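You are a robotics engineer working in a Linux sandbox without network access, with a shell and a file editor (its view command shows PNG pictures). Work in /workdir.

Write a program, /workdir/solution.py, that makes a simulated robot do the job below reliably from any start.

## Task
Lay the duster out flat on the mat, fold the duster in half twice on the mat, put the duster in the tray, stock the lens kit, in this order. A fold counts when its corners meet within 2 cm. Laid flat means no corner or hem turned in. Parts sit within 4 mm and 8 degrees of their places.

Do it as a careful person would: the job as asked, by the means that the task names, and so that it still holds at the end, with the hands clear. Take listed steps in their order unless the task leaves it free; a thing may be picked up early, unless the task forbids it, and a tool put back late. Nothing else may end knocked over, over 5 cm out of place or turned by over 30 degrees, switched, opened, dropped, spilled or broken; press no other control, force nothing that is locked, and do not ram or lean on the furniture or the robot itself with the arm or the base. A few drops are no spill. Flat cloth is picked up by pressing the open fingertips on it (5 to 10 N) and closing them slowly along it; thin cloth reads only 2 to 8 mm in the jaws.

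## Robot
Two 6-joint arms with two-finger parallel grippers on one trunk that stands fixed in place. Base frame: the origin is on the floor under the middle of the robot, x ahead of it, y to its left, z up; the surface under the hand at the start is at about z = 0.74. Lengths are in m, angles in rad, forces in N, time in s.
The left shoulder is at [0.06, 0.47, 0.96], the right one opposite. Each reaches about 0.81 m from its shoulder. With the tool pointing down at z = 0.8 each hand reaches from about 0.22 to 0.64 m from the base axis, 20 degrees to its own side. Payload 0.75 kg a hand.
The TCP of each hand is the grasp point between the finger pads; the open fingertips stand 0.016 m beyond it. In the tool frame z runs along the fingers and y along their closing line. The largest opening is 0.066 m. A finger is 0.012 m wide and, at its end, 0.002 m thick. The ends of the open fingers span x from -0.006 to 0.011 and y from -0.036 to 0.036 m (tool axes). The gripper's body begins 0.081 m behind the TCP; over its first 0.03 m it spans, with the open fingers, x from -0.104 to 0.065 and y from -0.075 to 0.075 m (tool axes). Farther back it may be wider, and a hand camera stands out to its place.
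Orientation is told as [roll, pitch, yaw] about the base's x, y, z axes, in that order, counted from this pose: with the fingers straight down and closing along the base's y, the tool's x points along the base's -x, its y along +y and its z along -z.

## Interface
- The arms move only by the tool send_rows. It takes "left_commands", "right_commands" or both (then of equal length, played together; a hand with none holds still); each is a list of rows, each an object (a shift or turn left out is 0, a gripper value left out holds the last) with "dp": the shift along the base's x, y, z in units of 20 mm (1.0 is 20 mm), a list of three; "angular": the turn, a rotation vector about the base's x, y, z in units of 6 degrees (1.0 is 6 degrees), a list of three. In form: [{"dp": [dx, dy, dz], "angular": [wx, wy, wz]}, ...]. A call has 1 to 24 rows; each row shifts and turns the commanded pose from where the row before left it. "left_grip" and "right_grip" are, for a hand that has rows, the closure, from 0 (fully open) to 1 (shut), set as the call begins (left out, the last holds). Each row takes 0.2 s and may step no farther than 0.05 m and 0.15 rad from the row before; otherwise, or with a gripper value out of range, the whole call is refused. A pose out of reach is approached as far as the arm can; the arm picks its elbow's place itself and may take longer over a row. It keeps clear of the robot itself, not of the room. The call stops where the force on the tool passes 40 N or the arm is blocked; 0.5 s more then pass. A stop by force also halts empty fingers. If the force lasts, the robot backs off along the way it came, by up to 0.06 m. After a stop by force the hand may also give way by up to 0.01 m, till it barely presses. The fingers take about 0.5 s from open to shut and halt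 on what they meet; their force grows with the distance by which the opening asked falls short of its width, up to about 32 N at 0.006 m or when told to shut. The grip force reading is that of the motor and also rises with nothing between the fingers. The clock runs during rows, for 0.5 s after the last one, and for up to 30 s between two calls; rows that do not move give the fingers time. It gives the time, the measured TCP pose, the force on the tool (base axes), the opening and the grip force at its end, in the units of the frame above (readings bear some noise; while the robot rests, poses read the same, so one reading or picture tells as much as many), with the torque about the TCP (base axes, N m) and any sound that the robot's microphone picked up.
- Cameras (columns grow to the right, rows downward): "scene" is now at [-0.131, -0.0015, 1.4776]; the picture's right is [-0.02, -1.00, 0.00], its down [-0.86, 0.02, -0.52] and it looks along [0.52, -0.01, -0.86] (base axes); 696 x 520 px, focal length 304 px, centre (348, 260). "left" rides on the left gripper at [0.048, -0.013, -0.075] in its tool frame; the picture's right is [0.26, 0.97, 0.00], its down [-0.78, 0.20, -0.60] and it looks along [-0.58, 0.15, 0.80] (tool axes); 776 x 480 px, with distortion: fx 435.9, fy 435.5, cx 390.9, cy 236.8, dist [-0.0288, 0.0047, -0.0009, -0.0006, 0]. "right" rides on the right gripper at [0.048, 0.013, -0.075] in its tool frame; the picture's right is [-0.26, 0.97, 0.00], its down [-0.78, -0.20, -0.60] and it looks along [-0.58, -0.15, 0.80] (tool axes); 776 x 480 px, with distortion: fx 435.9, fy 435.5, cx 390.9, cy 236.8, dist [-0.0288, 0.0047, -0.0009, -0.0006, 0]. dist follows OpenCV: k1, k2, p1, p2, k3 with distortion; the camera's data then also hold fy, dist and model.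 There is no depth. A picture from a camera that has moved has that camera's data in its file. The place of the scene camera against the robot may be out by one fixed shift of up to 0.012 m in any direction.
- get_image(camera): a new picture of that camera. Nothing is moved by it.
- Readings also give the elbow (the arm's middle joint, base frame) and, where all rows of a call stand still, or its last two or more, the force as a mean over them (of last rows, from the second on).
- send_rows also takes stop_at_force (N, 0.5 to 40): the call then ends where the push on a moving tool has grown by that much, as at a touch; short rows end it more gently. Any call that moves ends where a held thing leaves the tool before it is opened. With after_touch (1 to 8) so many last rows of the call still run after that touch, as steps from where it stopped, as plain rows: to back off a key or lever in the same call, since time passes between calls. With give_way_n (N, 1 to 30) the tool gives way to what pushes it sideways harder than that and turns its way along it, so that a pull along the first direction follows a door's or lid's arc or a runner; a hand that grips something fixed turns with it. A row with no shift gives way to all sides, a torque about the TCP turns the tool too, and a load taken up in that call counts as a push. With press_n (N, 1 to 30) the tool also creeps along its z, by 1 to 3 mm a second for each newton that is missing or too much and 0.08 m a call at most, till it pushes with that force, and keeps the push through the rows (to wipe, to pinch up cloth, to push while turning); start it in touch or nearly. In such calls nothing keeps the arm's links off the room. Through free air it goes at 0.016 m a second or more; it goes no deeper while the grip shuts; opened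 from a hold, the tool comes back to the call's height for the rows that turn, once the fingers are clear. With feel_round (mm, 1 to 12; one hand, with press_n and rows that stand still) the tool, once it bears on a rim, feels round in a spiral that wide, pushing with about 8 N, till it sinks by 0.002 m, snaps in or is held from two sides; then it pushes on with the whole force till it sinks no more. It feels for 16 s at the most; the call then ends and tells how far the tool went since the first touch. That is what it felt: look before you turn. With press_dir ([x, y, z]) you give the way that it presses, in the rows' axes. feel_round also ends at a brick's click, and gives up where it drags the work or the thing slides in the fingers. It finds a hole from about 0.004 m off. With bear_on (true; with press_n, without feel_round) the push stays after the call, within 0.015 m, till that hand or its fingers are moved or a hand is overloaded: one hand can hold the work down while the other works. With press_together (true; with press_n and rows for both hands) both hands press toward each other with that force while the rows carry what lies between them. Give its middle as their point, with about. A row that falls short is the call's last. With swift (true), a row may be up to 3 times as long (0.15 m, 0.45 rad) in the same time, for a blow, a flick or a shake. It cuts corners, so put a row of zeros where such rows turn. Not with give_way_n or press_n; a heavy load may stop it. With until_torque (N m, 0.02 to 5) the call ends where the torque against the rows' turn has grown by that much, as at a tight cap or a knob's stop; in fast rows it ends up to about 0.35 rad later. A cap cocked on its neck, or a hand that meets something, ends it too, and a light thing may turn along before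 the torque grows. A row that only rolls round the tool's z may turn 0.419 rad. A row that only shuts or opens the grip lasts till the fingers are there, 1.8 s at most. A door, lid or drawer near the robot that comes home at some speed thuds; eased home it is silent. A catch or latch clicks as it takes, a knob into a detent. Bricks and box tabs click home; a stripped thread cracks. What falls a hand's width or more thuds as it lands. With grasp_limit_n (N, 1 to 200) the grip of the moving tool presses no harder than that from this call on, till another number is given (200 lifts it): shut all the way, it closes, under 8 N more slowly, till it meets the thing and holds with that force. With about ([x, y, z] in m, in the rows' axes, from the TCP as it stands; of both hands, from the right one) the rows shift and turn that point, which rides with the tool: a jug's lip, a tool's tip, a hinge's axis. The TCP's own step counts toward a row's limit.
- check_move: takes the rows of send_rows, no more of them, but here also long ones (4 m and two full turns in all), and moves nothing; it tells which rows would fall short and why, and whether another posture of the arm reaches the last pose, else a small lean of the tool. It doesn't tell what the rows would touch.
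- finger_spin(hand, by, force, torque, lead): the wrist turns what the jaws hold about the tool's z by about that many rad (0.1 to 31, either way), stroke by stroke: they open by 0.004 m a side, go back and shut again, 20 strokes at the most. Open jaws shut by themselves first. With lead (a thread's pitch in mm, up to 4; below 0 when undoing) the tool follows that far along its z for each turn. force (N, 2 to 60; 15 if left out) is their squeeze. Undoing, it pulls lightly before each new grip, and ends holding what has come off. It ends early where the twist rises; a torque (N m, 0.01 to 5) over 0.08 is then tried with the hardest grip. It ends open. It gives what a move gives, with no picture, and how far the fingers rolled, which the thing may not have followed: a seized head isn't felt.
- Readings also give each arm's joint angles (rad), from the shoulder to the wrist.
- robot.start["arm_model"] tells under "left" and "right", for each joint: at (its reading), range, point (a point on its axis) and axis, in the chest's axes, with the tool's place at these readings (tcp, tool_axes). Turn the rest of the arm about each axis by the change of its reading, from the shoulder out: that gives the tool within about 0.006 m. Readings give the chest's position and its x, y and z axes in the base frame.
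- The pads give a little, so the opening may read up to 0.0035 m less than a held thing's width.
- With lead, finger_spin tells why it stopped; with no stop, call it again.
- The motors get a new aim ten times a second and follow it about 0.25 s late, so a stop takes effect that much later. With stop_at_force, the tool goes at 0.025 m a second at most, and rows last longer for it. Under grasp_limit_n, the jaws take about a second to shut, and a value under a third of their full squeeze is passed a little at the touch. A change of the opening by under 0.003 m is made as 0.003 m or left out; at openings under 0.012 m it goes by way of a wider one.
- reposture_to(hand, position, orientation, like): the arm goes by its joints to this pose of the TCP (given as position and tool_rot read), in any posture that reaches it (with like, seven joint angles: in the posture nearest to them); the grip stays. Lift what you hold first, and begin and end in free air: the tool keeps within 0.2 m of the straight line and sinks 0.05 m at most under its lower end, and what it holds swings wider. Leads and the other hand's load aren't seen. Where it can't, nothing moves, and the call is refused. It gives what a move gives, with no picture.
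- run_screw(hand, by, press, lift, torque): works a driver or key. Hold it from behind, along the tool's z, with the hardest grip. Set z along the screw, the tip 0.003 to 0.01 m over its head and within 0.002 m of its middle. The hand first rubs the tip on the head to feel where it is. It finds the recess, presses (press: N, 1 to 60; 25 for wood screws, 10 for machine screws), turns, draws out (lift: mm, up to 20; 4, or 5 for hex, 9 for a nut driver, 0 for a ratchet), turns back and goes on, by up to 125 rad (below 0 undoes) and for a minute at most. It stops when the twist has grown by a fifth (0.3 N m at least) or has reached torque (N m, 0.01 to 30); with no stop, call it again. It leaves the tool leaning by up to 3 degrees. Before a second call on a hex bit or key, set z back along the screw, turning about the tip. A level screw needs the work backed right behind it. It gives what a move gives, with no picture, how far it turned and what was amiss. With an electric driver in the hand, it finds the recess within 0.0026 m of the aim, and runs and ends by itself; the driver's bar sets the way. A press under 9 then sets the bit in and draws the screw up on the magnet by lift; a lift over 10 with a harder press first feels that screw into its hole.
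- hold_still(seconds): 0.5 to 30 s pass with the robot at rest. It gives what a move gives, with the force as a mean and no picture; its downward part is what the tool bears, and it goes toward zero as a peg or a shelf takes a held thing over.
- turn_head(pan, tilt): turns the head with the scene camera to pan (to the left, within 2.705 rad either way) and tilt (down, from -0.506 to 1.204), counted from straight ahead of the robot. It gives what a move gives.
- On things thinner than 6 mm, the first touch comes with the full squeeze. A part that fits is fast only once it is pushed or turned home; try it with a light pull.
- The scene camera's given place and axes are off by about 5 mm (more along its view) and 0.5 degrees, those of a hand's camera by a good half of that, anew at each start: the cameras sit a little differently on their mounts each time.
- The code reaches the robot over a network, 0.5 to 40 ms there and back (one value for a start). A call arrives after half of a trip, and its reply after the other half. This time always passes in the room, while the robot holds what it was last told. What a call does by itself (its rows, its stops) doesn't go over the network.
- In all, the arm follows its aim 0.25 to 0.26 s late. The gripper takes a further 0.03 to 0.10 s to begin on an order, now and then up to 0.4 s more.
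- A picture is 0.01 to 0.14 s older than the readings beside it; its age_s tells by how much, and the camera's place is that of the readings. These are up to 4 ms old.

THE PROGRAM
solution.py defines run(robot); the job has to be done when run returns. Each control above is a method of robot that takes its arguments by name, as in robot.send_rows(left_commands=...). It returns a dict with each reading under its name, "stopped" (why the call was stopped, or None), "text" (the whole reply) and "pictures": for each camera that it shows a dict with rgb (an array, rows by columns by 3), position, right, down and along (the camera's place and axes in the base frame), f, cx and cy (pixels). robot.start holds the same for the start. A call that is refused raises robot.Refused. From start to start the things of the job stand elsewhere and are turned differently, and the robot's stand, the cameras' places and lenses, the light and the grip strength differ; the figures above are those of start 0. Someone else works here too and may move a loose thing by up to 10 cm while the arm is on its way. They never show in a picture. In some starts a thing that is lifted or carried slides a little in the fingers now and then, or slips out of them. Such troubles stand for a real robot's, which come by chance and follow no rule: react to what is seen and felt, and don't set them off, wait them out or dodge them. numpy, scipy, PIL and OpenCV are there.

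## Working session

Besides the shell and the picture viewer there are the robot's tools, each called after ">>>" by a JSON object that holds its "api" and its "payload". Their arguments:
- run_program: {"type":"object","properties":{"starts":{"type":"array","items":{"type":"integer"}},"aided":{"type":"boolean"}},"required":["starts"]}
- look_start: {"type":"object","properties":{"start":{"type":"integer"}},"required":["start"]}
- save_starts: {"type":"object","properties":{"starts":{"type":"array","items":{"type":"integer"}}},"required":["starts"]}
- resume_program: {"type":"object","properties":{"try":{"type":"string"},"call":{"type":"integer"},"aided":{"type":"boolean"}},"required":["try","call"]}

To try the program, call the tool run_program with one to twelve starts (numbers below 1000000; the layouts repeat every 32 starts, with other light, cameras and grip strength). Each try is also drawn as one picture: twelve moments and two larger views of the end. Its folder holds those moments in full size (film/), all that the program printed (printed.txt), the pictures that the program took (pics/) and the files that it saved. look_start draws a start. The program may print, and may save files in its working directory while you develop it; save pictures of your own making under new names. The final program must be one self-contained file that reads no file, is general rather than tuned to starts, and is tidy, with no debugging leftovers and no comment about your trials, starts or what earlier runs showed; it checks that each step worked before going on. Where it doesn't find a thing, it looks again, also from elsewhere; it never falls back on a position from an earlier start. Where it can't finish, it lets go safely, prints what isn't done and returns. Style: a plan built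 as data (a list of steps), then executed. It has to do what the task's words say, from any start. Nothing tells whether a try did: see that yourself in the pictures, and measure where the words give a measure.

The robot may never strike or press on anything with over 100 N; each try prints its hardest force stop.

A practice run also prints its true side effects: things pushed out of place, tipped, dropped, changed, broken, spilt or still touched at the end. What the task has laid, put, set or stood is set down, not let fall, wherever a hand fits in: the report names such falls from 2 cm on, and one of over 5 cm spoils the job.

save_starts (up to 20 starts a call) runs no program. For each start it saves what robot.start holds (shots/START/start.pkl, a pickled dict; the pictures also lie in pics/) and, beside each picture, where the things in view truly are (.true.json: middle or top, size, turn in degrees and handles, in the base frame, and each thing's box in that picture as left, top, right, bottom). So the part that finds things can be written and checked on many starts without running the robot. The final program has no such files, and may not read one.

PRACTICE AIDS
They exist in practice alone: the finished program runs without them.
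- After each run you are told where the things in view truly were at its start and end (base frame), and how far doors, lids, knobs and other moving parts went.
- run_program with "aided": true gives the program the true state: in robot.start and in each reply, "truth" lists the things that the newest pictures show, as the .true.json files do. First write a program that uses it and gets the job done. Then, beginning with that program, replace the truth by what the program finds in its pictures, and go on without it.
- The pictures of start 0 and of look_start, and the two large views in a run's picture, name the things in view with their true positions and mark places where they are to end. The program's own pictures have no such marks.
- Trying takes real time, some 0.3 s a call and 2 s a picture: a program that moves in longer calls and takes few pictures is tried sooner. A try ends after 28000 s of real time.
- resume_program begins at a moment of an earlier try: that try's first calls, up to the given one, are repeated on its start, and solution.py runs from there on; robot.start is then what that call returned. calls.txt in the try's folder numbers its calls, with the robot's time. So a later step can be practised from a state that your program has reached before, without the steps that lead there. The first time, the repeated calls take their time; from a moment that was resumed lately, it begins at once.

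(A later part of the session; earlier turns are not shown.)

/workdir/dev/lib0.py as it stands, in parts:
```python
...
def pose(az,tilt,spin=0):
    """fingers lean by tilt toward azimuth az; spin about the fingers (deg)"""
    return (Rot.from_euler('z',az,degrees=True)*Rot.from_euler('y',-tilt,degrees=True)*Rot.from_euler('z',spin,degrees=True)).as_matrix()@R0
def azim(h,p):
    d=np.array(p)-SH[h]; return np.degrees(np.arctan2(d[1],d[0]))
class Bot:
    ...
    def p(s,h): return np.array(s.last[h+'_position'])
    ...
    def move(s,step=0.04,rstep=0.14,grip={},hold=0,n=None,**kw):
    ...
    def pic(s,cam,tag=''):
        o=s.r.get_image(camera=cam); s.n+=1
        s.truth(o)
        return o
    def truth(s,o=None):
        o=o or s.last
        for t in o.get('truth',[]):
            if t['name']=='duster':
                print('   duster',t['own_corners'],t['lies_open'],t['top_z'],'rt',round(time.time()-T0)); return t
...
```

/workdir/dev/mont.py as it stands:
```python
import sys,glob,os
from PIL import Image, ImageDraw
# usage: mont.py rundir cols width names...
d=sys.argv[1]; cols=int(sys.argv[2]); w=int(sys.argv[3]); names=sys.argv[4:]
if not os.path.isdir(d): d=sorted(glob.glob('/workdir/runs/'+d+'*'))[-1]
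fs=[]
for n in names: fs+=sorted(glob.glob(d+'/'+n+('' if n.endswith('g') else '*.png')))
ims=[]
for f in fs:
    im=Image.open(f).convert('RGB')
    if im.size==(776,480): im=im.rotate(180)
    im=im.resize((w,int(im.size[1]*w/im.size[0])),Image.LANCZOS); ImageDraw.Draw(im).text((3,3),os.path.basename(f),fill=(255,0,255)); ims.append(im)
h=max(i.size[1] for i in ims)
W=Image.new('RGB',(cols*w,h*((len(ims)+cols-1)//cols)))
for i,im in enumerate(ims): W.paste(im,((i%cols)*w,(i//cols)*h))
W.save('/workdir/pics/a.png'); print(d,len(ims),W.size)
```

View /workdir/pics/a.png

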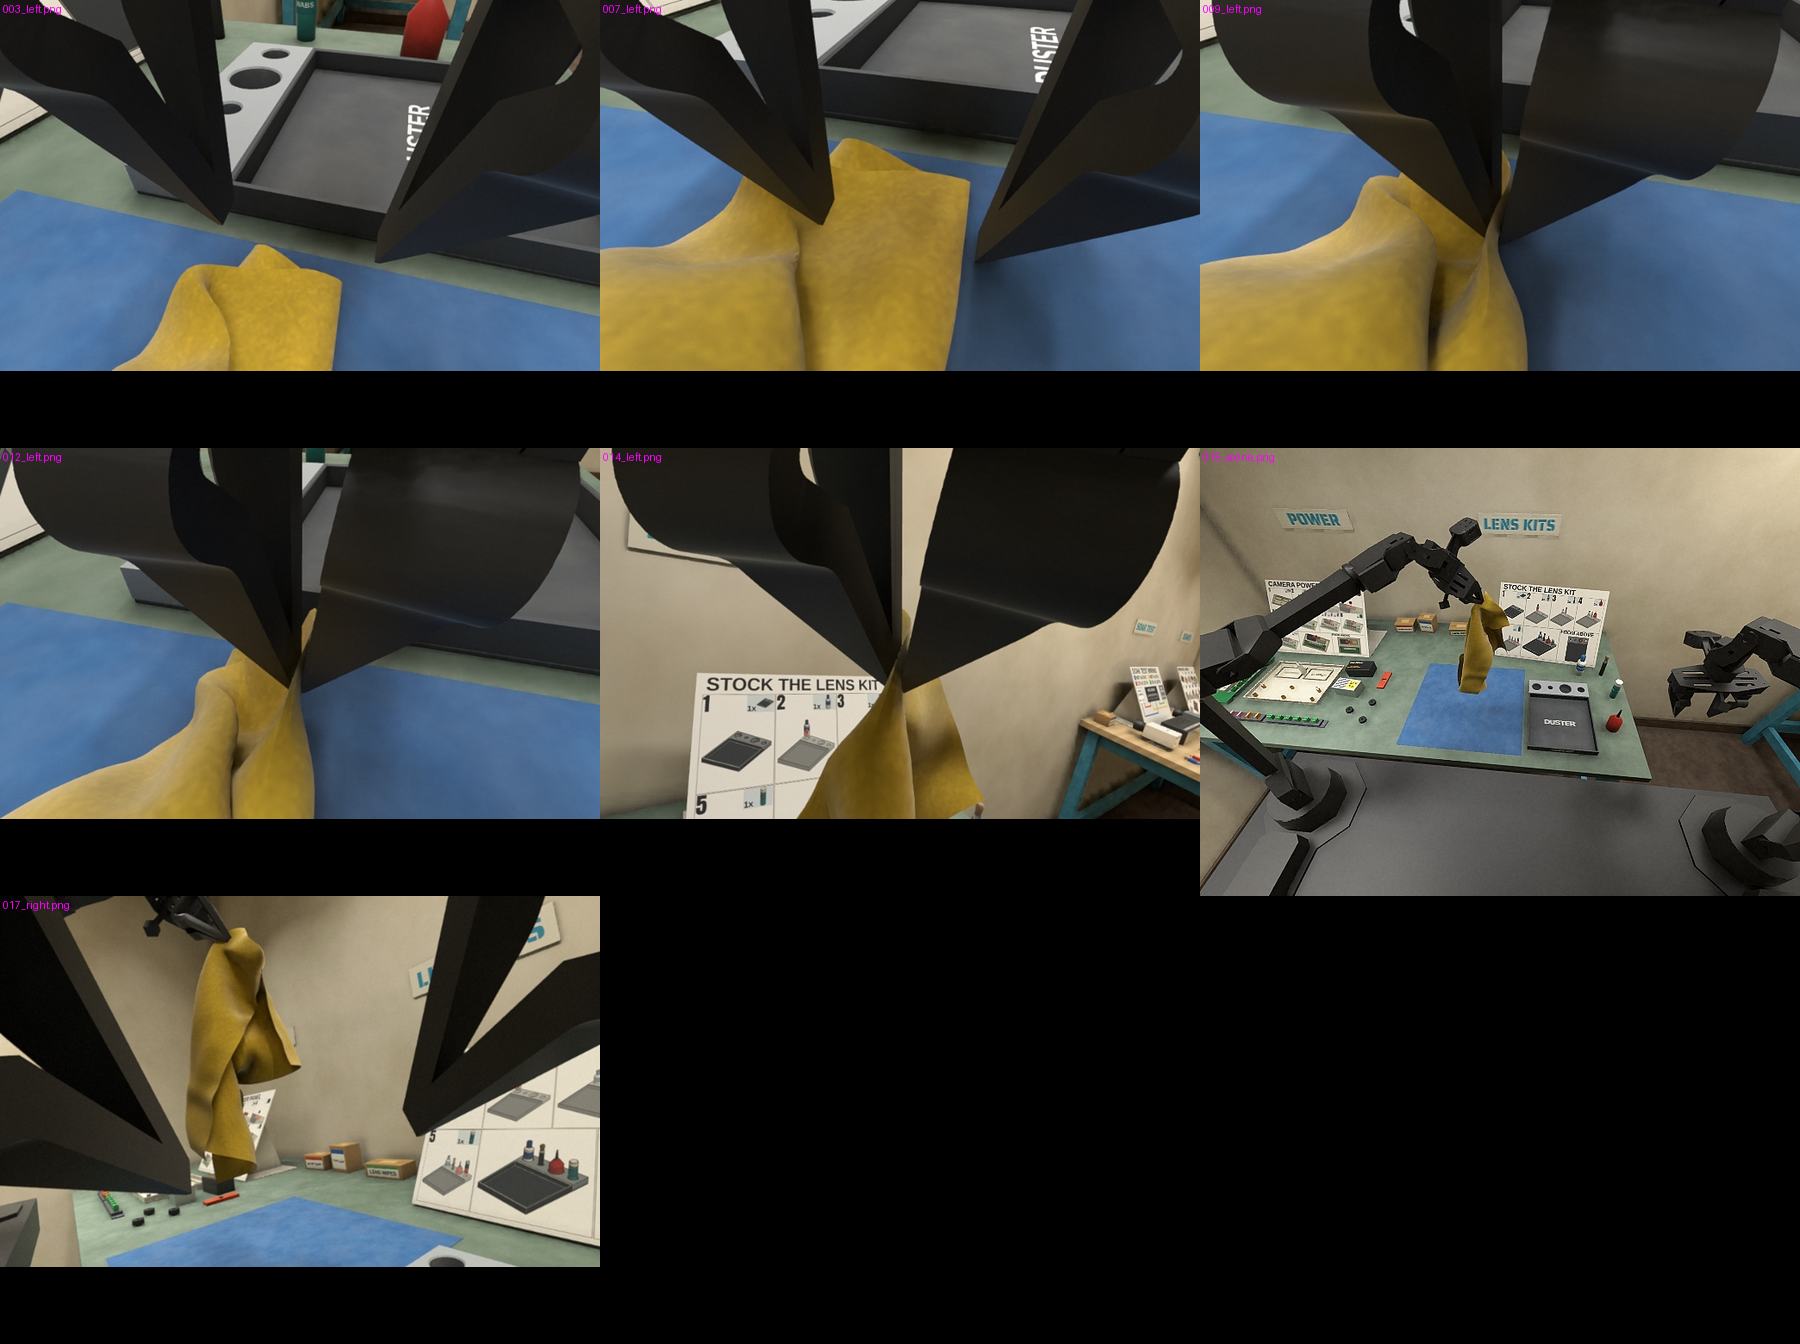

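```bash
cd /workdir && which gcc cc g++ clang; cat >> dev/lib0.py <<'EOF'
def pinch(b,h,g,R,open_=0.3):
    g=np.array([g[0],g[1],0.76])
    b.move(**{h:(g+[0,0,0.07],R)},grip={h:open_})
    b.move(**{h:(g+[0,0,0.01],R)})
    b.move(**{h:(g+[0,0,-0.03],R)},step=0.005,stop_at_force=5)
    b.cp[h]=g.copy(); b.cp[h][2]=b.p(h)[2]
    b.move(**{h:(None,None)},hold=3,press_n=6,grip={h:1.0})
EOF
cat > dev/e3.py <<'EOF'
def run(robot):
    b=Bot(robot)
    d=b.truth(); c=np.array(d['own_corners'][2]); m=np.array(d['centre'])
    u=(m-c)[:2]; u/=np.linalg.norm(u)
    g=np.r_[c[:2]+0.06*u,0.76]
    R=pose(azim('left',g),25,0)
    robot.turn_head(pan=0.1,tilt=0.7)
    b.move(left=(g+[0,0,0.1],R),right=([0.25,-0.2,0.95],pose(50,70)),grip={'left':0.0})
    pinch(b,'left',g,R,0.0)
    b.move(left=(g+[0,0,0.2],R))
    b.move(left=([0.40,0.08,1.27],pose(-48,70,0)))
    b.move(left=(None,None),hold=3)
    o=b.pic('scene'); b.pic('right')
    C=np.array(b.truth(o)['own_corners']); k=np.argmin(C[:,2]); c=C[k]+[0,0,0.015]
    az=azim('right',c); R=pose(az,80); z=R[:,2]
    b.move(right=(c-0.08*z,R)); o=b.pic('right')
    C=np.array(b.truth(o)['own_corners']); c=C[k]+[0,0,0.018]
    b.move(right=(c+0.005*z,R),step=0.02); b.pic('right')
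    b.move(right=(None,None),grip={'right':1}); b.pic('right')
    b.move(right=([0.40,-0.04,1.15],pose(48,80)),left=([0.38,0.14,1.1],pose(-48,70)))
    b.move(left=([0.30,0.26,1.05],pose(-58,60)),right=([0.40,0.02,1.27],pose(48,70)),grip={'left':0})
    for az in (48,100,0):
        b.move(right=([0.38,-0.0,1.27],pose(az,75)),hold=3)
        b.pic('scene'); b.pic('left')
EOF
cat dev/lib0.py dev/e3.py > solution.py
```

```text
which: no gcc in (/usr/local/sbin:/usr/local/bin:/usr/sbin:/usr/bin:/sbin:/bin)
which: no cc in (/usr/local/sbin:/usr/local/bin:/usr/sbin:/usr/bin:/sbin:/bin)
which: no g++ in (/usr/local/sbin:/usr/local/bin:/usr/sbin:/usr/bin:/sbin:/bin)
which: no clang in (/usr/local/sbin:/usr/local/bin:/usr/sbin:/usr/bin:/sbin:/bin)
```

>>> {"api": "run_program", "payload": {"starts": [1,2,4,10], "aided": true}}

```text
start 1: the program ran to its end; ended at 33 s after 28 calls; force stops 0; side effects: none; picture: runs/006_start1/film.png
truly, at the start (base frame, m): duster middle [0.448, 0.166, 0.763], its own corners [[0.369, 0.222, 0.741], [0.459, 0.182, 0.742], [0.532, 0.06, 0.741], [0.54, 0.192, 0.742]], 20% lying open; mat top [0.463, 0.189, 0.741], turned -90.0 degrees; tray top [0.403, -0.136, 0.744], turned -90.0 degrees; lens spray bottle middle [0.439, -0.324, 0.788], turned 95.0 degrees; lens brush middle [0.584, -0.278, 0.79], turned -62.0 degrees; air blower middle [0.647, -0.208, 0.79], turned 89.0 degrees; swab tube middle [0.651, -0.292, 0.78], turned 47.0 degrees; tray middle [0.435, -0.136, 0.752], turned -90.0 degrees
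truly, at the end (base frame, m): duster middle [0.41, 0.12, 0.758], its own corners [[0.307, 0.209, 0.747], [0.345, 0.082, 0.741], [0.43, 0.055, 0.758], [0.535, 0.136, 0.741]], 31% lying open; mat top [0.463, 0.189, 0.741], turned -90.0 degrees; tray top [0.403, -0.136, 0.744], turned -90.0 degrees; lens spray bottle middle [0.439, -0.324, 0.788], turned 95.0 degrees; lens brush middle [0.584, -0.278, 0.79], turned -62.0 degrees; air blower middle [0.647, -0.208, 0.79], turned 89.0 degrees; swab tube middle [0.651, -0.292, 0.78], turned 47.0 degrees; thumb nut middle [0.348, 0.534, 0.747], turned -90.0 degrees
 [0.373, 0.034, 0.99], [0.4, 0.02, 1.162], [0.462, 0.049, 1.185]] 0.11 1.287 rt 67
move right t 20.3 p [0.3741, -0.0566, 1.0396] err [ 42.7 -23.7  20.7] rerr [-9.9 16.7 -9.4] F [-1.4, -2.3, 0.5] w 0.066 0.0 
   duster [[0.361, 0.128, 1.003], [0.372, 0.031, 0.991], [0.4, 0.02, 1.162], [0.462, 0.049, 1.186]] 0.11 1.288 rt 73
   duster [[0.361, 0.128, 1.003], [0.372, 0.031, 0.991], [0.4, 0.02, 1.162], [0.462, 0.049, 1.186]] 0.11 1.288 rt 73
move right t 21.8 p [0.4199, 0.0088, 1.0247] err [ 45.3 -26.4  16.6] rerr [-9.7 17.6 -9.5] F [-1.7, -3.5, 0.3] w 0.066 0.2 
   duster [[0.359, 0.13, 1.004], [0.376, 0.045, 0.99], [0.4, 0.02, 1.163], [0.462, 0.049, 1.186]] 0.11 1.289 rt 79
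move right t 23.1 p [0.42, 0.0097, 1.0257] err [ 45.4 -25.5  17.6] rerr [-9.6 17.6 -9.5] F [-1.2, -2.3, 0.0] w 0.0 25.3 
   duster [[0.36, 0.127, 1.004], [0.37, 0.032, 0.992], [0.4, 0.02, 1.164], [0.462, 0.049, 1.187]] 0.12 1.289 rt 83
move right t 24.6 p [0.4444, -0.0566, 1.1549] err [ 44.4 -16.6   4.9] rerr [-7.4 19.5 -9. ] F [0.2, 0.4, -1.0] w 0.0 24.9 
move left t 24.6 p [0.3531, 0.1295, 1.088] err [-26.9 -10.5 -12. ] rerr [-0.   8.5  2.9] F [2.2, -2.7, 0.0] w 0.0025 12.1 
move left t 26.2 p [0.2738, 0.2501, 1.0458] err [-26.2  -9.9  -4.2] rerr [0.6 7.5 3.6] F [1.4, -2.1, 1.6] w 0.066 0.0 
move right t 26.2 p [0.448, -0.013, 1.2605] err [ 48.  -33.   -9.5] rerr [ -5.6  16.  -11. ] F [-0.6, -2.4, -1.2] w 0.0 25.1 
move right t 27.8 p [0.4322, -0.0287, 1.2512] err [ 52.2 -28.7 -18.8] rerr [ -6.3  17.2 -10.1] F [2.9, 2.6, 2.4] w 0.0 25.4 
   duster [[0.307, 0.209, 0.747], [0.345, 0.082, 0.741], [0.43, 0.055, 0.758], [0.535, 0.136, 0.741]] 0.31 0.799 rt 95
   duster [[0.307, 0.209, 0.747], [0.345, 0.082, 0.741], [0.43, 0.055, 0.758], [0.535, 0.136, 0.741]] 0.31 0.799 rt 97
move right t 29.8 p [0.4257, -0.0318, 1.26] err [ 45.7 -31.8 -10. ] rerr [-15.9   7.6 -12.9] F [-2.1, -1.6, -1.2] w 0.0 24.7 
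   duster [[0.307, 0.209, 0.747], [0.345, 0.082, 0.741], [0.43, 0.055, 0.758], [0.535, 0.136, 0.741]] 0.31 0.799 rt 99
   duster [[0.307, 0.209, 0.747], [0.345, 0.082, 0.741], [0.43, 0.055, 0.758], [0.535, 0.136, 0.741]] 0.31 0.799 rt 100
move right t 32.6 p [0.427, -0.0335, 1.2603] err [ 47.  -33.5  -9.7] rerr [ 6.2 15.8  6.1] F [-0.6, -1.9, -1.3] w 0.0 25.9 
   duster [[0.307, 0.209, 0.747], [0.345, 0.082, 0.741], [0.43, 0.055, 0.758], [0.535, 0.136, 0.741]] 0.31 0.799 rt 103
   duster [[0.307, 0.209, 0.747], [0.345, 0.082, 0.741], [0.43, 0.055, 0.758], [0.535, 0.136, 0.741]] 0.31 0.799 rt 103

start 2: the program ran to its end; ended at 31 s after 28 calls; force stops 0; side effects: none; picture: runs/006_start2/film.png
truly, at the start (base frame, m): duster middle [0.551, 0.108, 0.761], its own corners [[0.515, 0.182, 0.741], [0.577, 0.123, 0.75], [0.607, -0.019, 0.741], [0.642, 0.106, 0.741]], 22% lying open; mat top [0.513, 0.089, 0.741], turned -90.0 degrees; tray top [0.453, -0.236, 0.744], turned -90.0 degrees; lens spray bottle middle [0.444, -0.391, 0.788], turned 132.0 degrees; lens brush middle [0.662, -0.441, 0.79], turned -110.0 degrees; air blower middle [0.713, -0.398, 0.79], turned -99.0 degrees; swab tube middle [0.37, -0.423, 0.78], turned 1.0 degrees; tray middle [0.485, -0.236, 0.752], turned -90.0 degrees
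truly, at the end (base frame, m): duster middle [0.391, 0.123, 0.759], its own corners [[0.383, 0.147, 0.741], [0.287, 0.119, 0.734], [0.374, 0.059, 0.741], [0.461, 0.039, 0.741]], 27% lying open; tray top [0.453, -0.236, 0.744], turned -90.0 degrees; lens spray bottle middle [0.444, -0.391, 0.788], turned 132.0 degrees; lens brush middle [0.662, -0.441, 0.79], turned -110.0 degrees; air blower middle [0.713, -0.398, 0.79], turned -99.0 degrees; swab tube middle [0.37, -0.423, 0.78], turned 1.0 degrees; thumb nut middle [0.398, 0.434, 0.747], turned -90.0 degrees; screw terminal middle [0.373, 0.584, 0.756], turned -90.0 degrees
], [0.396, 0.03, 1.158], [0.441, 0.021, 1.183]] 0.11 1.275 rt 59
move right t 18.0 p [0.393, -0.0002, 1.0549] err [ 37.1 -30.4  14. ] rerr [-10.1  17.   -9.3] F [-1.5, -2.6, -0.2] w 0.066 0.1 
   duster [[0.398, 0.097, 1.012], [0.327, 0.068, 1.021], [0.396, 0.03, 1.158], [0.441, 0.021, 1.183]] 0.11 1.274 rt 67
   duster [[0.398, 0.097, 1.012], [0.327, 0.068, 1.021], [0.396, 0.03, 1.158], [0.441, 0.021, 1.183]] 0.11 1.274 rt 67
move right t 19.6 p [0.4403, 0.0688, 1.0416] err [ 39.8 -32.4  12.5] rerr [-9.9 17.2 -9.4] F [-2.4, -3.1, -0.8] w 0.066 0.1 
   duster [[0.396, 0.098, 1.011], [0.331, 0.08, 1.021], [0.405, 0.049, 1.157], [0.444, 0.022, 1.184]] 0.11 1.274 rt 73
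move right t 20.8 p [0.4411, 0.0701, 1.0431] err [ 40.6 -31.1  14. ] rerr [-9.6 16.8 -9.3] F [-1.5, -2.7, -0.6] w 0.0 22.7 
   duster [[0.396, 0.097, 1.011], [0.332, 0.08, 1.021], [0.405, 0.049, 1.158], [0.443, 0.022, 1.184]] 0.11 1.274 rt 77
move right t 22.4 p [0.4425, -0.062, 1.1606] err [ 42.5 -22.   10.6] rerr [-6.6 18.6 -8.9] F [2.0, 1.9, 0.6] w 0.0 23.3 
move left t 22.4 p [0.339, 0.1406, 1.0914] err [-41.    0.6  -8.6] rerr [-0.2  8.2  2.7] F [2.0, -1.5, 0.6] w 0.002 32.9 
move left t 24.0 p [0.2589, 0.2636, 1.0522] err [-41.1   3.6   2.2] rerr [0.4 7.1 3.8] F [2.9, -0.8, 2.3] w 0.066 0.1 
move right t 24.0 p [0.4425, -0.0165, 1.2664] err [ 42.5 -36.5  -3.6] rerr [ -5.9  16.1 -11. ] F [-0.7, -1.1, -0.6] w 0.0 23.3 
move right t 25.7 p [0.4249, -0.0325, 1.2583] err [ 44.9 -32.5 -11.7] rerr [-6.3 16.9 -9.9] F [3.3, 4.7, 3.2] w 0.0 22.8 
   duster [[0.383, 0.147, 0.741], [0.287, 0.119, 0.734], [0.374, 0.059, 0.741], [0.461, 0.039, 0.741]] 0.27 0.801 rt 89
   duster [[0.383, 0.147, 0.741], [0.287, 0.119, 0.734], [0.374, 0.059, 0.741], [0.461, 0.039, 0.741]] 0.27 0.801 rt 91
move right t 28.3 p [0.4202, -0.0357, 1.2665] err [ 40.2 -35.7  -3.5] rerr [-16.2   7.6 -12.5] F [0.0, 0.1, 0.4] w 0.0 23.1 
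   duster [[0.383, 0.147, 0.741], [0.287, 0.119, 0.734], [0.374, 0.059, 0.741], [0.461, 0.039, 0.741]] 0.27 0.801 rt 94
   duster [[0.383, 0.147, 0.741], [0.287, 0.119, 0.734], [0.374, 0.059, 0.741], [0.461, 0.039, 0.741]] 0.27 0.801 rt 95
move right t 31.2 p [0.4182, -0.0351, 1.2645] err [ 38.2 -35.1  -5.5] rerr [ 5.6 15.9  6. ] F [-0.1, -2.6, -0.4] w 0.0 23.0 
   duster [[0.383, 0.147, 0.741], [0.287, 0.119, 0.734], [0.374, 0.059, 0.741], [0.461, 0.039, 0.741]] 0.27 0.801 rt 98
   duster [[0.383, 0.147, 0.741], [0.287, 0.119, 0.734], [0.374, 0.059, 0.741], [0.461, 0.039, 0.741]] 0.27 0.801 rt 99

start 4: the program ran to its end; ended at 29 s after 28 calls; force stops 0; side effects: none; picture: runs/006_start4/film.png
truly, at the start (base frame, m): duster middle [0.477, 0.146, 0.76], its own corners [[0.47, 0.228, 0.741], [0.515, 0.163, 0.741], [0.456, 0.003, 0.743], [0.536, 0.152, 0.742]], 21% lying open; mat top [0.463, 0.189, 0.741], turned -90.0 degrees; tray top [0.403, -0.136, 0.744], turned -90.0 degrees; lens spray bottle middle [0.651, -0.227, 0.788], turned -163.0 degrees; lens brush middle [0.651, -0.314, 0.79], turned -60.0 degrees; air blower middle [0.402, -0.309, 0.79], turned -78.0 degrees; swab tube middle [0.541, -0.339, 0.78], turned -107.0 degrees; tray middle [0.435, -0.136, 0.752], turned -90.0 degrees
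truly, at the end (base frame, m): duster middle [0.475, 0.145, 0.758], its own corners [[0.47, 0.228, 0.741], [0.514, 0.164, 0.741], [0.456, 0.003, 0.743], [0.536, 0.152, 0.742]], 21% lying open; mat top [0.463, 0.189, 0.741], turned -90.0 degrees; tray top [0.403, -0.136, 0.744], turned -90.0 degrees; lens spray bottle middle [0.651, -0.227, 0.788], turned -163.0 degrees; lens brush middle [0.651, -0.314, 0.79], turned -60.0 degrees; air blower middle [0.402, -0.309, 0.79], turned -78.0 degrees; swab tube middle [0.541, -0.339, 0.78], turned -107.0 degrees; tray middle [0.435, -0.136, 0.752], turned -90.0 degrees
36, 0.152, 0.742]] 0.21 0.796 rt 34
move right t 16.4 p [0.2577, -0.2857, 0.9662] err [-172.4 -445.8  196.3] rerr [-13.7  16.1 -16.5] F [-0.3, -0.2, 0.6] w 0.066 0.1 
   duster [[0.47, 0.228, 0.741], [0.514, 0.164, 0.741], [0.456, 0.003, 0.743], [0.536, 0.152, 0.742]] 0.21 0.796 rt 36
   duster [[0.47, 0.228, 0.741], [0.514, 0.164, 0.741], [0.456, 0.003, 0.743], [0.536, 0.152, 0.742]] 0.21 0.796 rt 36
move right t 17.3 p [0.2585, -0.2849, 0.962] err [-214.  -517.1  203.9] rerr [-14.4  16.6 -16.9] F [-0.9, -1.9, -0.6] w 0.066 0.1 
   duster [[0.47, 0.228, 0.741], [0.514, 0.164, 0.741], [0.456, 0.003, 0.743], [0.536, 0.152, 0.742]] 0.21 0.796 rt 38
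move right t 18.5 p [0.2584, -0.2844, 0.9623] err [-214.1 -516.6  204.2] rerr [-14.3  16.7 -16.8] F [0.3, -1.3, 0.0] w 0.0 25.5 
   duster [[0.47, 0.228, 0.741], [0.514, 0.164, 0.741], [0.456, 0.003, 0.743], [0.536, 0.152, 0.742]] 0.21 0.796 rt 40
move right t 19.3 p [0.2586, -0.2845, 0.9625] err [-141.4 -244.5 -187.5] rerr [-12.4  18.   -5.5] F [0.9, 0.0, -0.6] w 0.0 25.9 
move left t 19.3 p [0.3791, 0.0812, 1.2396] err [ -0.9 -58.8 139.6] rerr [-0.   7.4  2.7] F [2.9, -2.6, 1.4] w 0.0 25.9 
move left t 20.5 p [0.3589, 0.1081, 1.2302] err [  58.9 -151.9  180.2] rerr [-5.7  2.5 10.8] F [0.8, -2.5, 1.1] w 0.066 0.0 
move right t 20.5 p [0.2586, -0.284, 0.9628] err [-141.4 -304.  -307.2] rerr [-5.4 10.7 -6. ] F [0.6, -0.8, -0.2] w 0.0 26.0 
move right t 21.9 p [0.2408, -0.3013, 0.9705] err [-139.2 -301.3 -299.5] rerr [-4.7 10.8 -5.1] F [0.8, 1.1, 1.2] w 0.0 25.8 
   duster [[0.47, 0.228, 0.741], [0.514, 0.164, 0.741], [0.456, 0.003, 0.743], [0.536, 0.152, 0.742]] 0.21 0.796 rt 45
   duster [[0.47, 0.228, 0.741], [0.514, 0.164, 0.741], [0.456, 0.003, 0.743], [0.536, 0.152, 0.742]] 0.21 0.796 rt 46
move right t 24.5 p [0.2389, -0.3015, 0.9684] err [-141.1 -301.5 -301.6] rerr [-11.2   3.8  -5.9] F [-1.7, -0.9, 0.3] w 0.0 25.9 
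   duster [[0.47, 0.228, 0.741], [0.514, 0.164, 0.741], [0.456, 0.003, 0.743], [0.536, 0.152, 0.742]] 0.21 0.796 rt 49
   duster [[0.47, 0.228, 0.741], [0.514, 0.164, 0.741], [0.456, 0.003, 0.743], [0.536, 0.152, 0.742]] 0.21 0.796 rt 50
move right t 28.5 p [0.241, -0.3044, 0.9678] err [-139.  -304.4 -302.2] rerr [ 3.5 10.3 -5.1] F [-0.3, -2.1, -0.4] w 0.0 25.3 
   duster [[0.47, 0.228, 0.741], [0.514, 0.164, 0.741], [0.456, 0.003, 0.743], [0.536, 0.152, 0.742]] 0.21 0.796 rt 55
   duster [[0.47, 0.228, 0.741], [0.514, 0.164, 0.741], [0.456, 0.003, 0.743], [0.536, 0.152, 0.742]] 0.21 0.796 rt 56

start 10: the program ran to its end; ended at 32 s after 28 calls; force stops 0; side effects: none; picture: runs/006_start10/film.png
truly, at the start (base frame, m): duster middle [0.43, 0.172, 0.76], its own corners [[0.398, 0.24, 0.741], [0.451, 0.183, 0.741], [0.498, 0.054, 0.741], [0.386, 0.134, 0.763]], 18% lying open; mat top [0.463, 0.189, 0.741], turned -90.0 degrees; tray top [0.403, -0.136, 0.744], turned -90.0 degrees; lens spray bottle middle [0.467, -0.305, 0.788], turned -75.0 degrees; lens brush middle [0.634, -0.18, 0.79], turned -51.0 degrees; air blower middle [0.297, -0.337, 0.79], turned -83.0 degrees; swab tube middle [0.631, -0.354, 0.78], turned 99.0 degrees; tray middle [0.435, -0.136, 0.752], turned -90.0 degrees
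truly, at the end (base frame, m): duster middle [0.421, 0.126, 0.761], its own corners [[0.298, 0.155, 0.741], [0.45, 0.13, 0.741], [0.559, 0.148, 0.741], [0.471, 0.082, 0.741]], 27% lying open; mat top [0.463, 0.189, 0.741], turned -90.0 degrees; tray top [0.403, -0.136, 0.744], turned -90.0 degrees; lens spray bottle middle [0.467, -0.305, 0.788], turned -75.0 degrees; lens brush middle [0.634, -0.18, 0.79], turned -51.0 degrees; air blower middle [0.297, -0.337, 0.79], turned -83.0 degrees; swab tube middle [0.631, -0.354, 0.78], turned 99.0 degrees; thumb nut middle [0.348, 0.534, 0.747], turned -90.0 degrees; thumb nut middle [0.423, 0.534, 0.747], turned -90.0 degrees
, 0.066, 1.018], [0.457, 0.042, 1.292], [0.458, 0.021, 1.14]] 0.11 1.297 rt 72
move right t 17.2 p [0.2844, -0.0247, 0.9814] err [ -9.2 -36.8  -6.5] rerr [-2.3 -0.5 -2.3] F [-1.7, -2.1, 1.1] w 0.0659 0.0 
   duster [[0.328, 0.083, 0.96], [0.462, 0.065, 1.018], [0.456, 0.041, 1.292], [0.457, 0.019, 1.14]] 0.11 1.298 rt 82
   duster [[0.328, 0.083, 0.96], [0.462, 0.065, 1.018], [0.456, 0.041, 1.292], [0.457, 0.019, 1.14]] 0.11 1.298 rt 82
move right t 18.7 p [0.3191, 0.0512, 0.9682] err [-11.  -36.2  -8.9] rerr [-2.3 -0.2 -2.3] F [-1.7, -2.4, 0.5] w 0.0659 0.1 
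   duster [[0.328, 0.084, 0.96], [0.461, 0.067, 1.019], [0.456, 0.041, 1.293], [0.456, 0.017, 1.141]] 0.11 1.298 rt 90
move right t 19.9 p [0.3189, 0.0523, 0.9676] err [-11.2 -35.1  -9.5] rerr [-2.7 -0.5 -2.1] F [-1.5, -2.4, 1.1] w 0.0 19.2 
   duster [[0.327, 0.083, 0.961], [0.462, 0.067, 1.02], [0.456, 0.042, 1.294], [0.457, 0.018, 1.141]] 0.11 1.299 rt 97
move right t 22.4 p [0.3914, -0.0673, 1.1307] err [ -8.6 -27.3 -19.3] rerr [-3.4  0.8 -1.5] F [-0.5, -0.1, -0.3] w 0.0 18.7 
move left t 22.4 p [0.3858, 0.13, 1.0967] err [  5.8 -10.   -3.3] rerr [ 0.4  0.3 -0.7] F [0.8, -2.2, -0.9] w 0.0023 23.6 
move left t 24.1 p [0.308, 0.2504, 1.0525] err [ 8.  -9.6  2.5] rerr [-1.1  0.   0.1] F [1.7, -0.7, -0.5] w 0.0659 0.1 
move right t 24.1 p [0.3917, -0.0113, 1.2583] err [ -8.3 -31.3 -11.7] rerr [-2.7 -0.4 -2.1] F [-1.5, -3.3, -2.3] w 0.0 18.9 
move right t 25.4 p [0.3756, -0.0248, 1.2567] err [ -4.4 -24.8 -13.3] rerr [-3.1  0.1 -2.4] F [2.2, 3.4, 1.0] w 0.0 18.7 
   duster [[0.298, 0.155, 0.741], [0.45, 0.13, 0.741], [0.559, 0.148, 0.741], [0.471, 0.082, 0.741]] 0.27 0.81 rt 117
   duster [[0.298, 0.155, 0.741], [0.45, 0.13, 0.741], [0.559, 0.148, 0.741], [0.471, 0.082, 0.741]] 0.27 0.81 rt 119
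move right t 28.0 p [0.3724, -0.0286, 1.2607] err [ -7.6 -28.6  -9.3] rerr [-1.5 -0.5 -1.9] F [-4.0, -2.7, -2.9] w 0.0 18.8 
   duster [[0.298, 0.155, 0.741], [0.45, 0.13, 0.741], [0.559, 0.148, 0.741], [0.471, 0.082, 0.741]] 0.27 0.81 rt 122
   duster [[0.298, 0.155, 0.741], [0.45, 0.13, 0.741], [0.559, 0.148, 0.741], [0.471, 0.082, 0.741]] 0.27 0.81 rt 123
move right t 31.8 p [0.3726, -0.0284, 1.2618] err [ -7.4 -28.4  -8.2] rerr [-2.5  1.6 -1.8] F [-1.2, -5.0, -3.1] w 0.0 18.3 
   duster [[0.298, 0.155, 0.741], [0.45, 0.13, 0.741], [0.559, 0.148, 0.741], [0.471, 0.082, 0.741]] 0.27 0.81 rt 126
   duster [[0.298, 0.155, 0.741], [0.45, 0.13, 0.741], [0.559, 0.148, 0.741], [0.471, 0.082, 0.741]] 0.27 0.81 rt 126
```

```bash
cd /workdir; ls runs; for d in $(ls -d runs/* | tail -4); do tail -1 $d/printed.txt; ls $d/pics/*.png | xargs -n1 basename | tr '\n' ' '; done
```

```text
002_start1
004_start0
005_start4
006_start1
006_start10
006_start2
006_start4
   duster [[0.307, 0.209, 0.747], [0.345, 0.082, 0.741], [0.43, 0.055, 0.758], [0.535, 0.136, 0.741]] 0.31 0.799 rt 103
000_left.png 000_right.png 000_scene.png 013_scene.png 014_right.png 016_right.png 018_right.png 020_right.png 025_scene.png 026_left.png 028_scene.png 029_left.png 031_scene.png 032_left.png    duster [[0.298, 0.155, 0.741], [0.45, 0.13, 0.741], [0.559, 0.148, 0.741], [0.471, 0.082, 0.741]] 0.27 0.81 rt 126
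000_left.png 000_right.png 000_scene.png 012_scene.png 013_right.png 015_right.png 017_right.png 019_right.png 024_scene.png 025_left.png 027_scene.png 028_left.png 030_scene.png 031_left.png    duster [[0.383, 0.147, 0.741], [0.287, 0.119, 0.734], [0.374, 0.059, 0.741], [0.461, 0.039, 0.741]] 0.27 0.801 rt 99
000_left.png 000_right.png 000_scene.png 012_scene.png 013_right.png 015_right.png 017_right.png 019_right.png 024_scene.png 025_left.png 027_scene.png 028_left.png 030_scene.png 031_left.png    duster [[0.47, 0.228, 0.741], [0.514, 0.164, 0.741], [0.456, 0.003, 0.743], [0.536, 0.152, 0.742]] 0.21 0.796 rt 56
000_left.png 000_right.png 000_scene.png 012_scene.png 013_right.png 015_right.png 017_right.png 019_right.png 024_scene.png 025_left.png 027_scene.png 028_left.png 030_scene.png 031_left.png 
```

```bash
cd /workdir; grep -v duster runs/006_start1/printed.txt | head -12 | cut -c1-330; grep -v duster runs/006_start4/printed.txt | head -12 | cut -c1-330; python3 dev/mont.py runs/006_start1 3 600 'pics/013' 'pics/014' 'pics/016'; cp pics/a.png pics/b.png;  python3 dev/mont.py runs/006_start10 3 600 'pics/012' 'pics/013' 'pics/015'; python3 -c "
from PIL import Image
a=Image.open('pics/a.png');b=Image.open('pics/b.png');W=Image.new('RGB',(a.size[0],a.size[1]*2));W.paste(a,(0,0));W.paste(b,(0,a.size[1]));W.save('pics/a.png')"
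```

```text
move left t 3.5 p [0.466, 0.101, 0.8955] err [-28.7  -6.   35.5] rerr [1.  4.9 6.8] F [0.1, -0.3, 0.8] w 0.066 0.1 
move right t 3.5 p [0.294, -0.2233, 0.9741] err [ 44.  -23.3  24.1] rerr [ -7.9  17.  -11.3] F [1.9, 1.1, -0.2] w 0.066 0.1 
move left t 4.2 p [0.4659, 0.1001, 0.8652] err [-28.8  -6.9  35.2] rerr [0.9 5.  6.6] F [0.4, -0.3, 1.0] w 0.066 0.1 
move left t 5.1 p [0.4638, 0.1021, 0.8052] err [-30.9  -4.9  35.2] rerr [0.9 4.9 6.3] F [0.4, -0.8, 0.5] w 0.066 0.1 
move left t 7.4 p [0.4646, 0.1016, 0.767] err [-30.1  -5.4  37. ] rerr [0.9 4.7 6.2] F [0.2, -1.0, 2.2] w 0.066 0.0 
move left t 13.5 p [0.4656, 0.1021, 0.763] err [-29.1  -4.9  -4. ] rerr [1.1 4.7 6.5] F [-3.3, 3.4, 7.6] w 0.0025 12.7 
move left t 15.0 p [0.4649, 0.1035, 0.9325] err [-29.8  -3.5 -27.5] rerr [2.7 6.3 6.9] F [-0.5, 0.8, -2.5] w 0.0025 12.3 
move left t 17.4 p [0.3805, 0.0702, 1.2429] err [-19.5  -9.8 -27.1] rerr [0.9 9.  3.4] F [0.5, -0.1, -2.4] w 0.0025 12.2 
move left t 18.7 p [0.3805, 0.07, 1.2439] err [-19.5 -10.  -26.1] rerr [0.9 8.9 3.4] F [0.2, 0.5, -2.2] w 0.0025 12.7 
move right t 20.3 p [0.3741, -0.0566, 1.0396] err [ 42.7 -23.7  20.7] rerr [-9.9 16.7 -9.4] F [-1.4, -2.3, 0.5] w 0.066 0.0 
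move right t 21.8 p [0.4199, 0.0088, 1.0247] err [ 45.3 -26.4  16.6] rerr [-9.7 17.6 -9.5] F [-1.7, -3.5, 0.3] w 0.066 0.2 
move right t 23.1 p [0.42, 0.0097, 1.0257] err [ 45.4 -25.5  17.6] rerr [-9.6 17.6 -9.5] F [-1.2, -2.3, 0.0] w 0.0 25.3 
move left t 4.8 p [0.435, 0.0611, 0.8917] err [-29.7  -1.3  31.7] rerr [1.2 4.5 6.2] F [-0.1, 0.2, 0.2] w 0.066 0.1 
move right t 4.8 p [0.2576, -0.2864, 0.97] err [  7.6 -86.4  20. ] rerr [-5.   9.8 -7.4] F [0.4, -0.1, 0.7] w 0.066 0.1 
move left t 5.5 p [0.4342, 0.0626, 0.8626] err [-30.5   0.2  32.6] rerr [1.1 4.5 6.1] F [-0.3, -1.4, 0.8] w 0.066 0.1 
move left t 6.5 p [0.4356, 0.0626, 0.802] err [-29.1   0.2  32. ] rerr [1.1 4.6 6.1] F [1.1, -1.5, 0.7] w 0.066 0.0 
move left t 8.8 p [0.4354, 0.0634, 0.7638] err [-29.3   1.   33.8] rerr [0.9 4.3 5.9] F [0.2, -0.5, 1.6] w 0.066 0.1 
move left t 10.5 p [0.4354, 0.0638, 0.757] err [-29.3   1.4  -6.8] rerr [1.3 4.6 6. ] F [-7.0, 6.4, 9.5] w 0.0 25.7 
move left t 12.1 p [0.4357, 0.0622, 0.9292] err [-29.   -0.2 -30.8] rerr [2.7 5.6 6. ] F [-1.1, -0.1, -1.5] w 0.0 25.9 
move left t 14.2 p [0.3822, 0.0782, 1.2455] err [-17.8  -1.8 -24.5] rerr [0.6 7.9 2.9] F [1.0, -0.1, -0.4] w 0.0 25.5 
move left t 15.5 p [0.3823, 0.0781, 1.2463] err [-17.7  -1.9 -23.7] rerr [0.6 7.8 3. ] F [0.7, -0.7, -1.1] w 0.0 25.9 
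move right t 16.4 p [0.2577, -0.2857, 0.9662] err [-172.4 -445.8  196.3] rerr [-13.7  16.1 -16.5] F [-0.3, -0.2, 0.6] w 0.066 0.1 
move right t 17.3 p [0.2585, -0.2849, 0.962] err [-214.  -517.1  203.9] rerr [-14.4  16.6 -16.9] F [-0.9, -1.9, -0.6] w 0.066 0.1 
move right t 18.5 p [0.2584, -0.2844, 0.9623] err [-214.1 -516.6  204.2] rerr [-14.3  16.7 -16.8] F [0.3, -1.3, 0.0] w 0.0 25.5 
runs/006_start1 3 (1800, 448)
runs/006_start10 3 (1800, 448)
```

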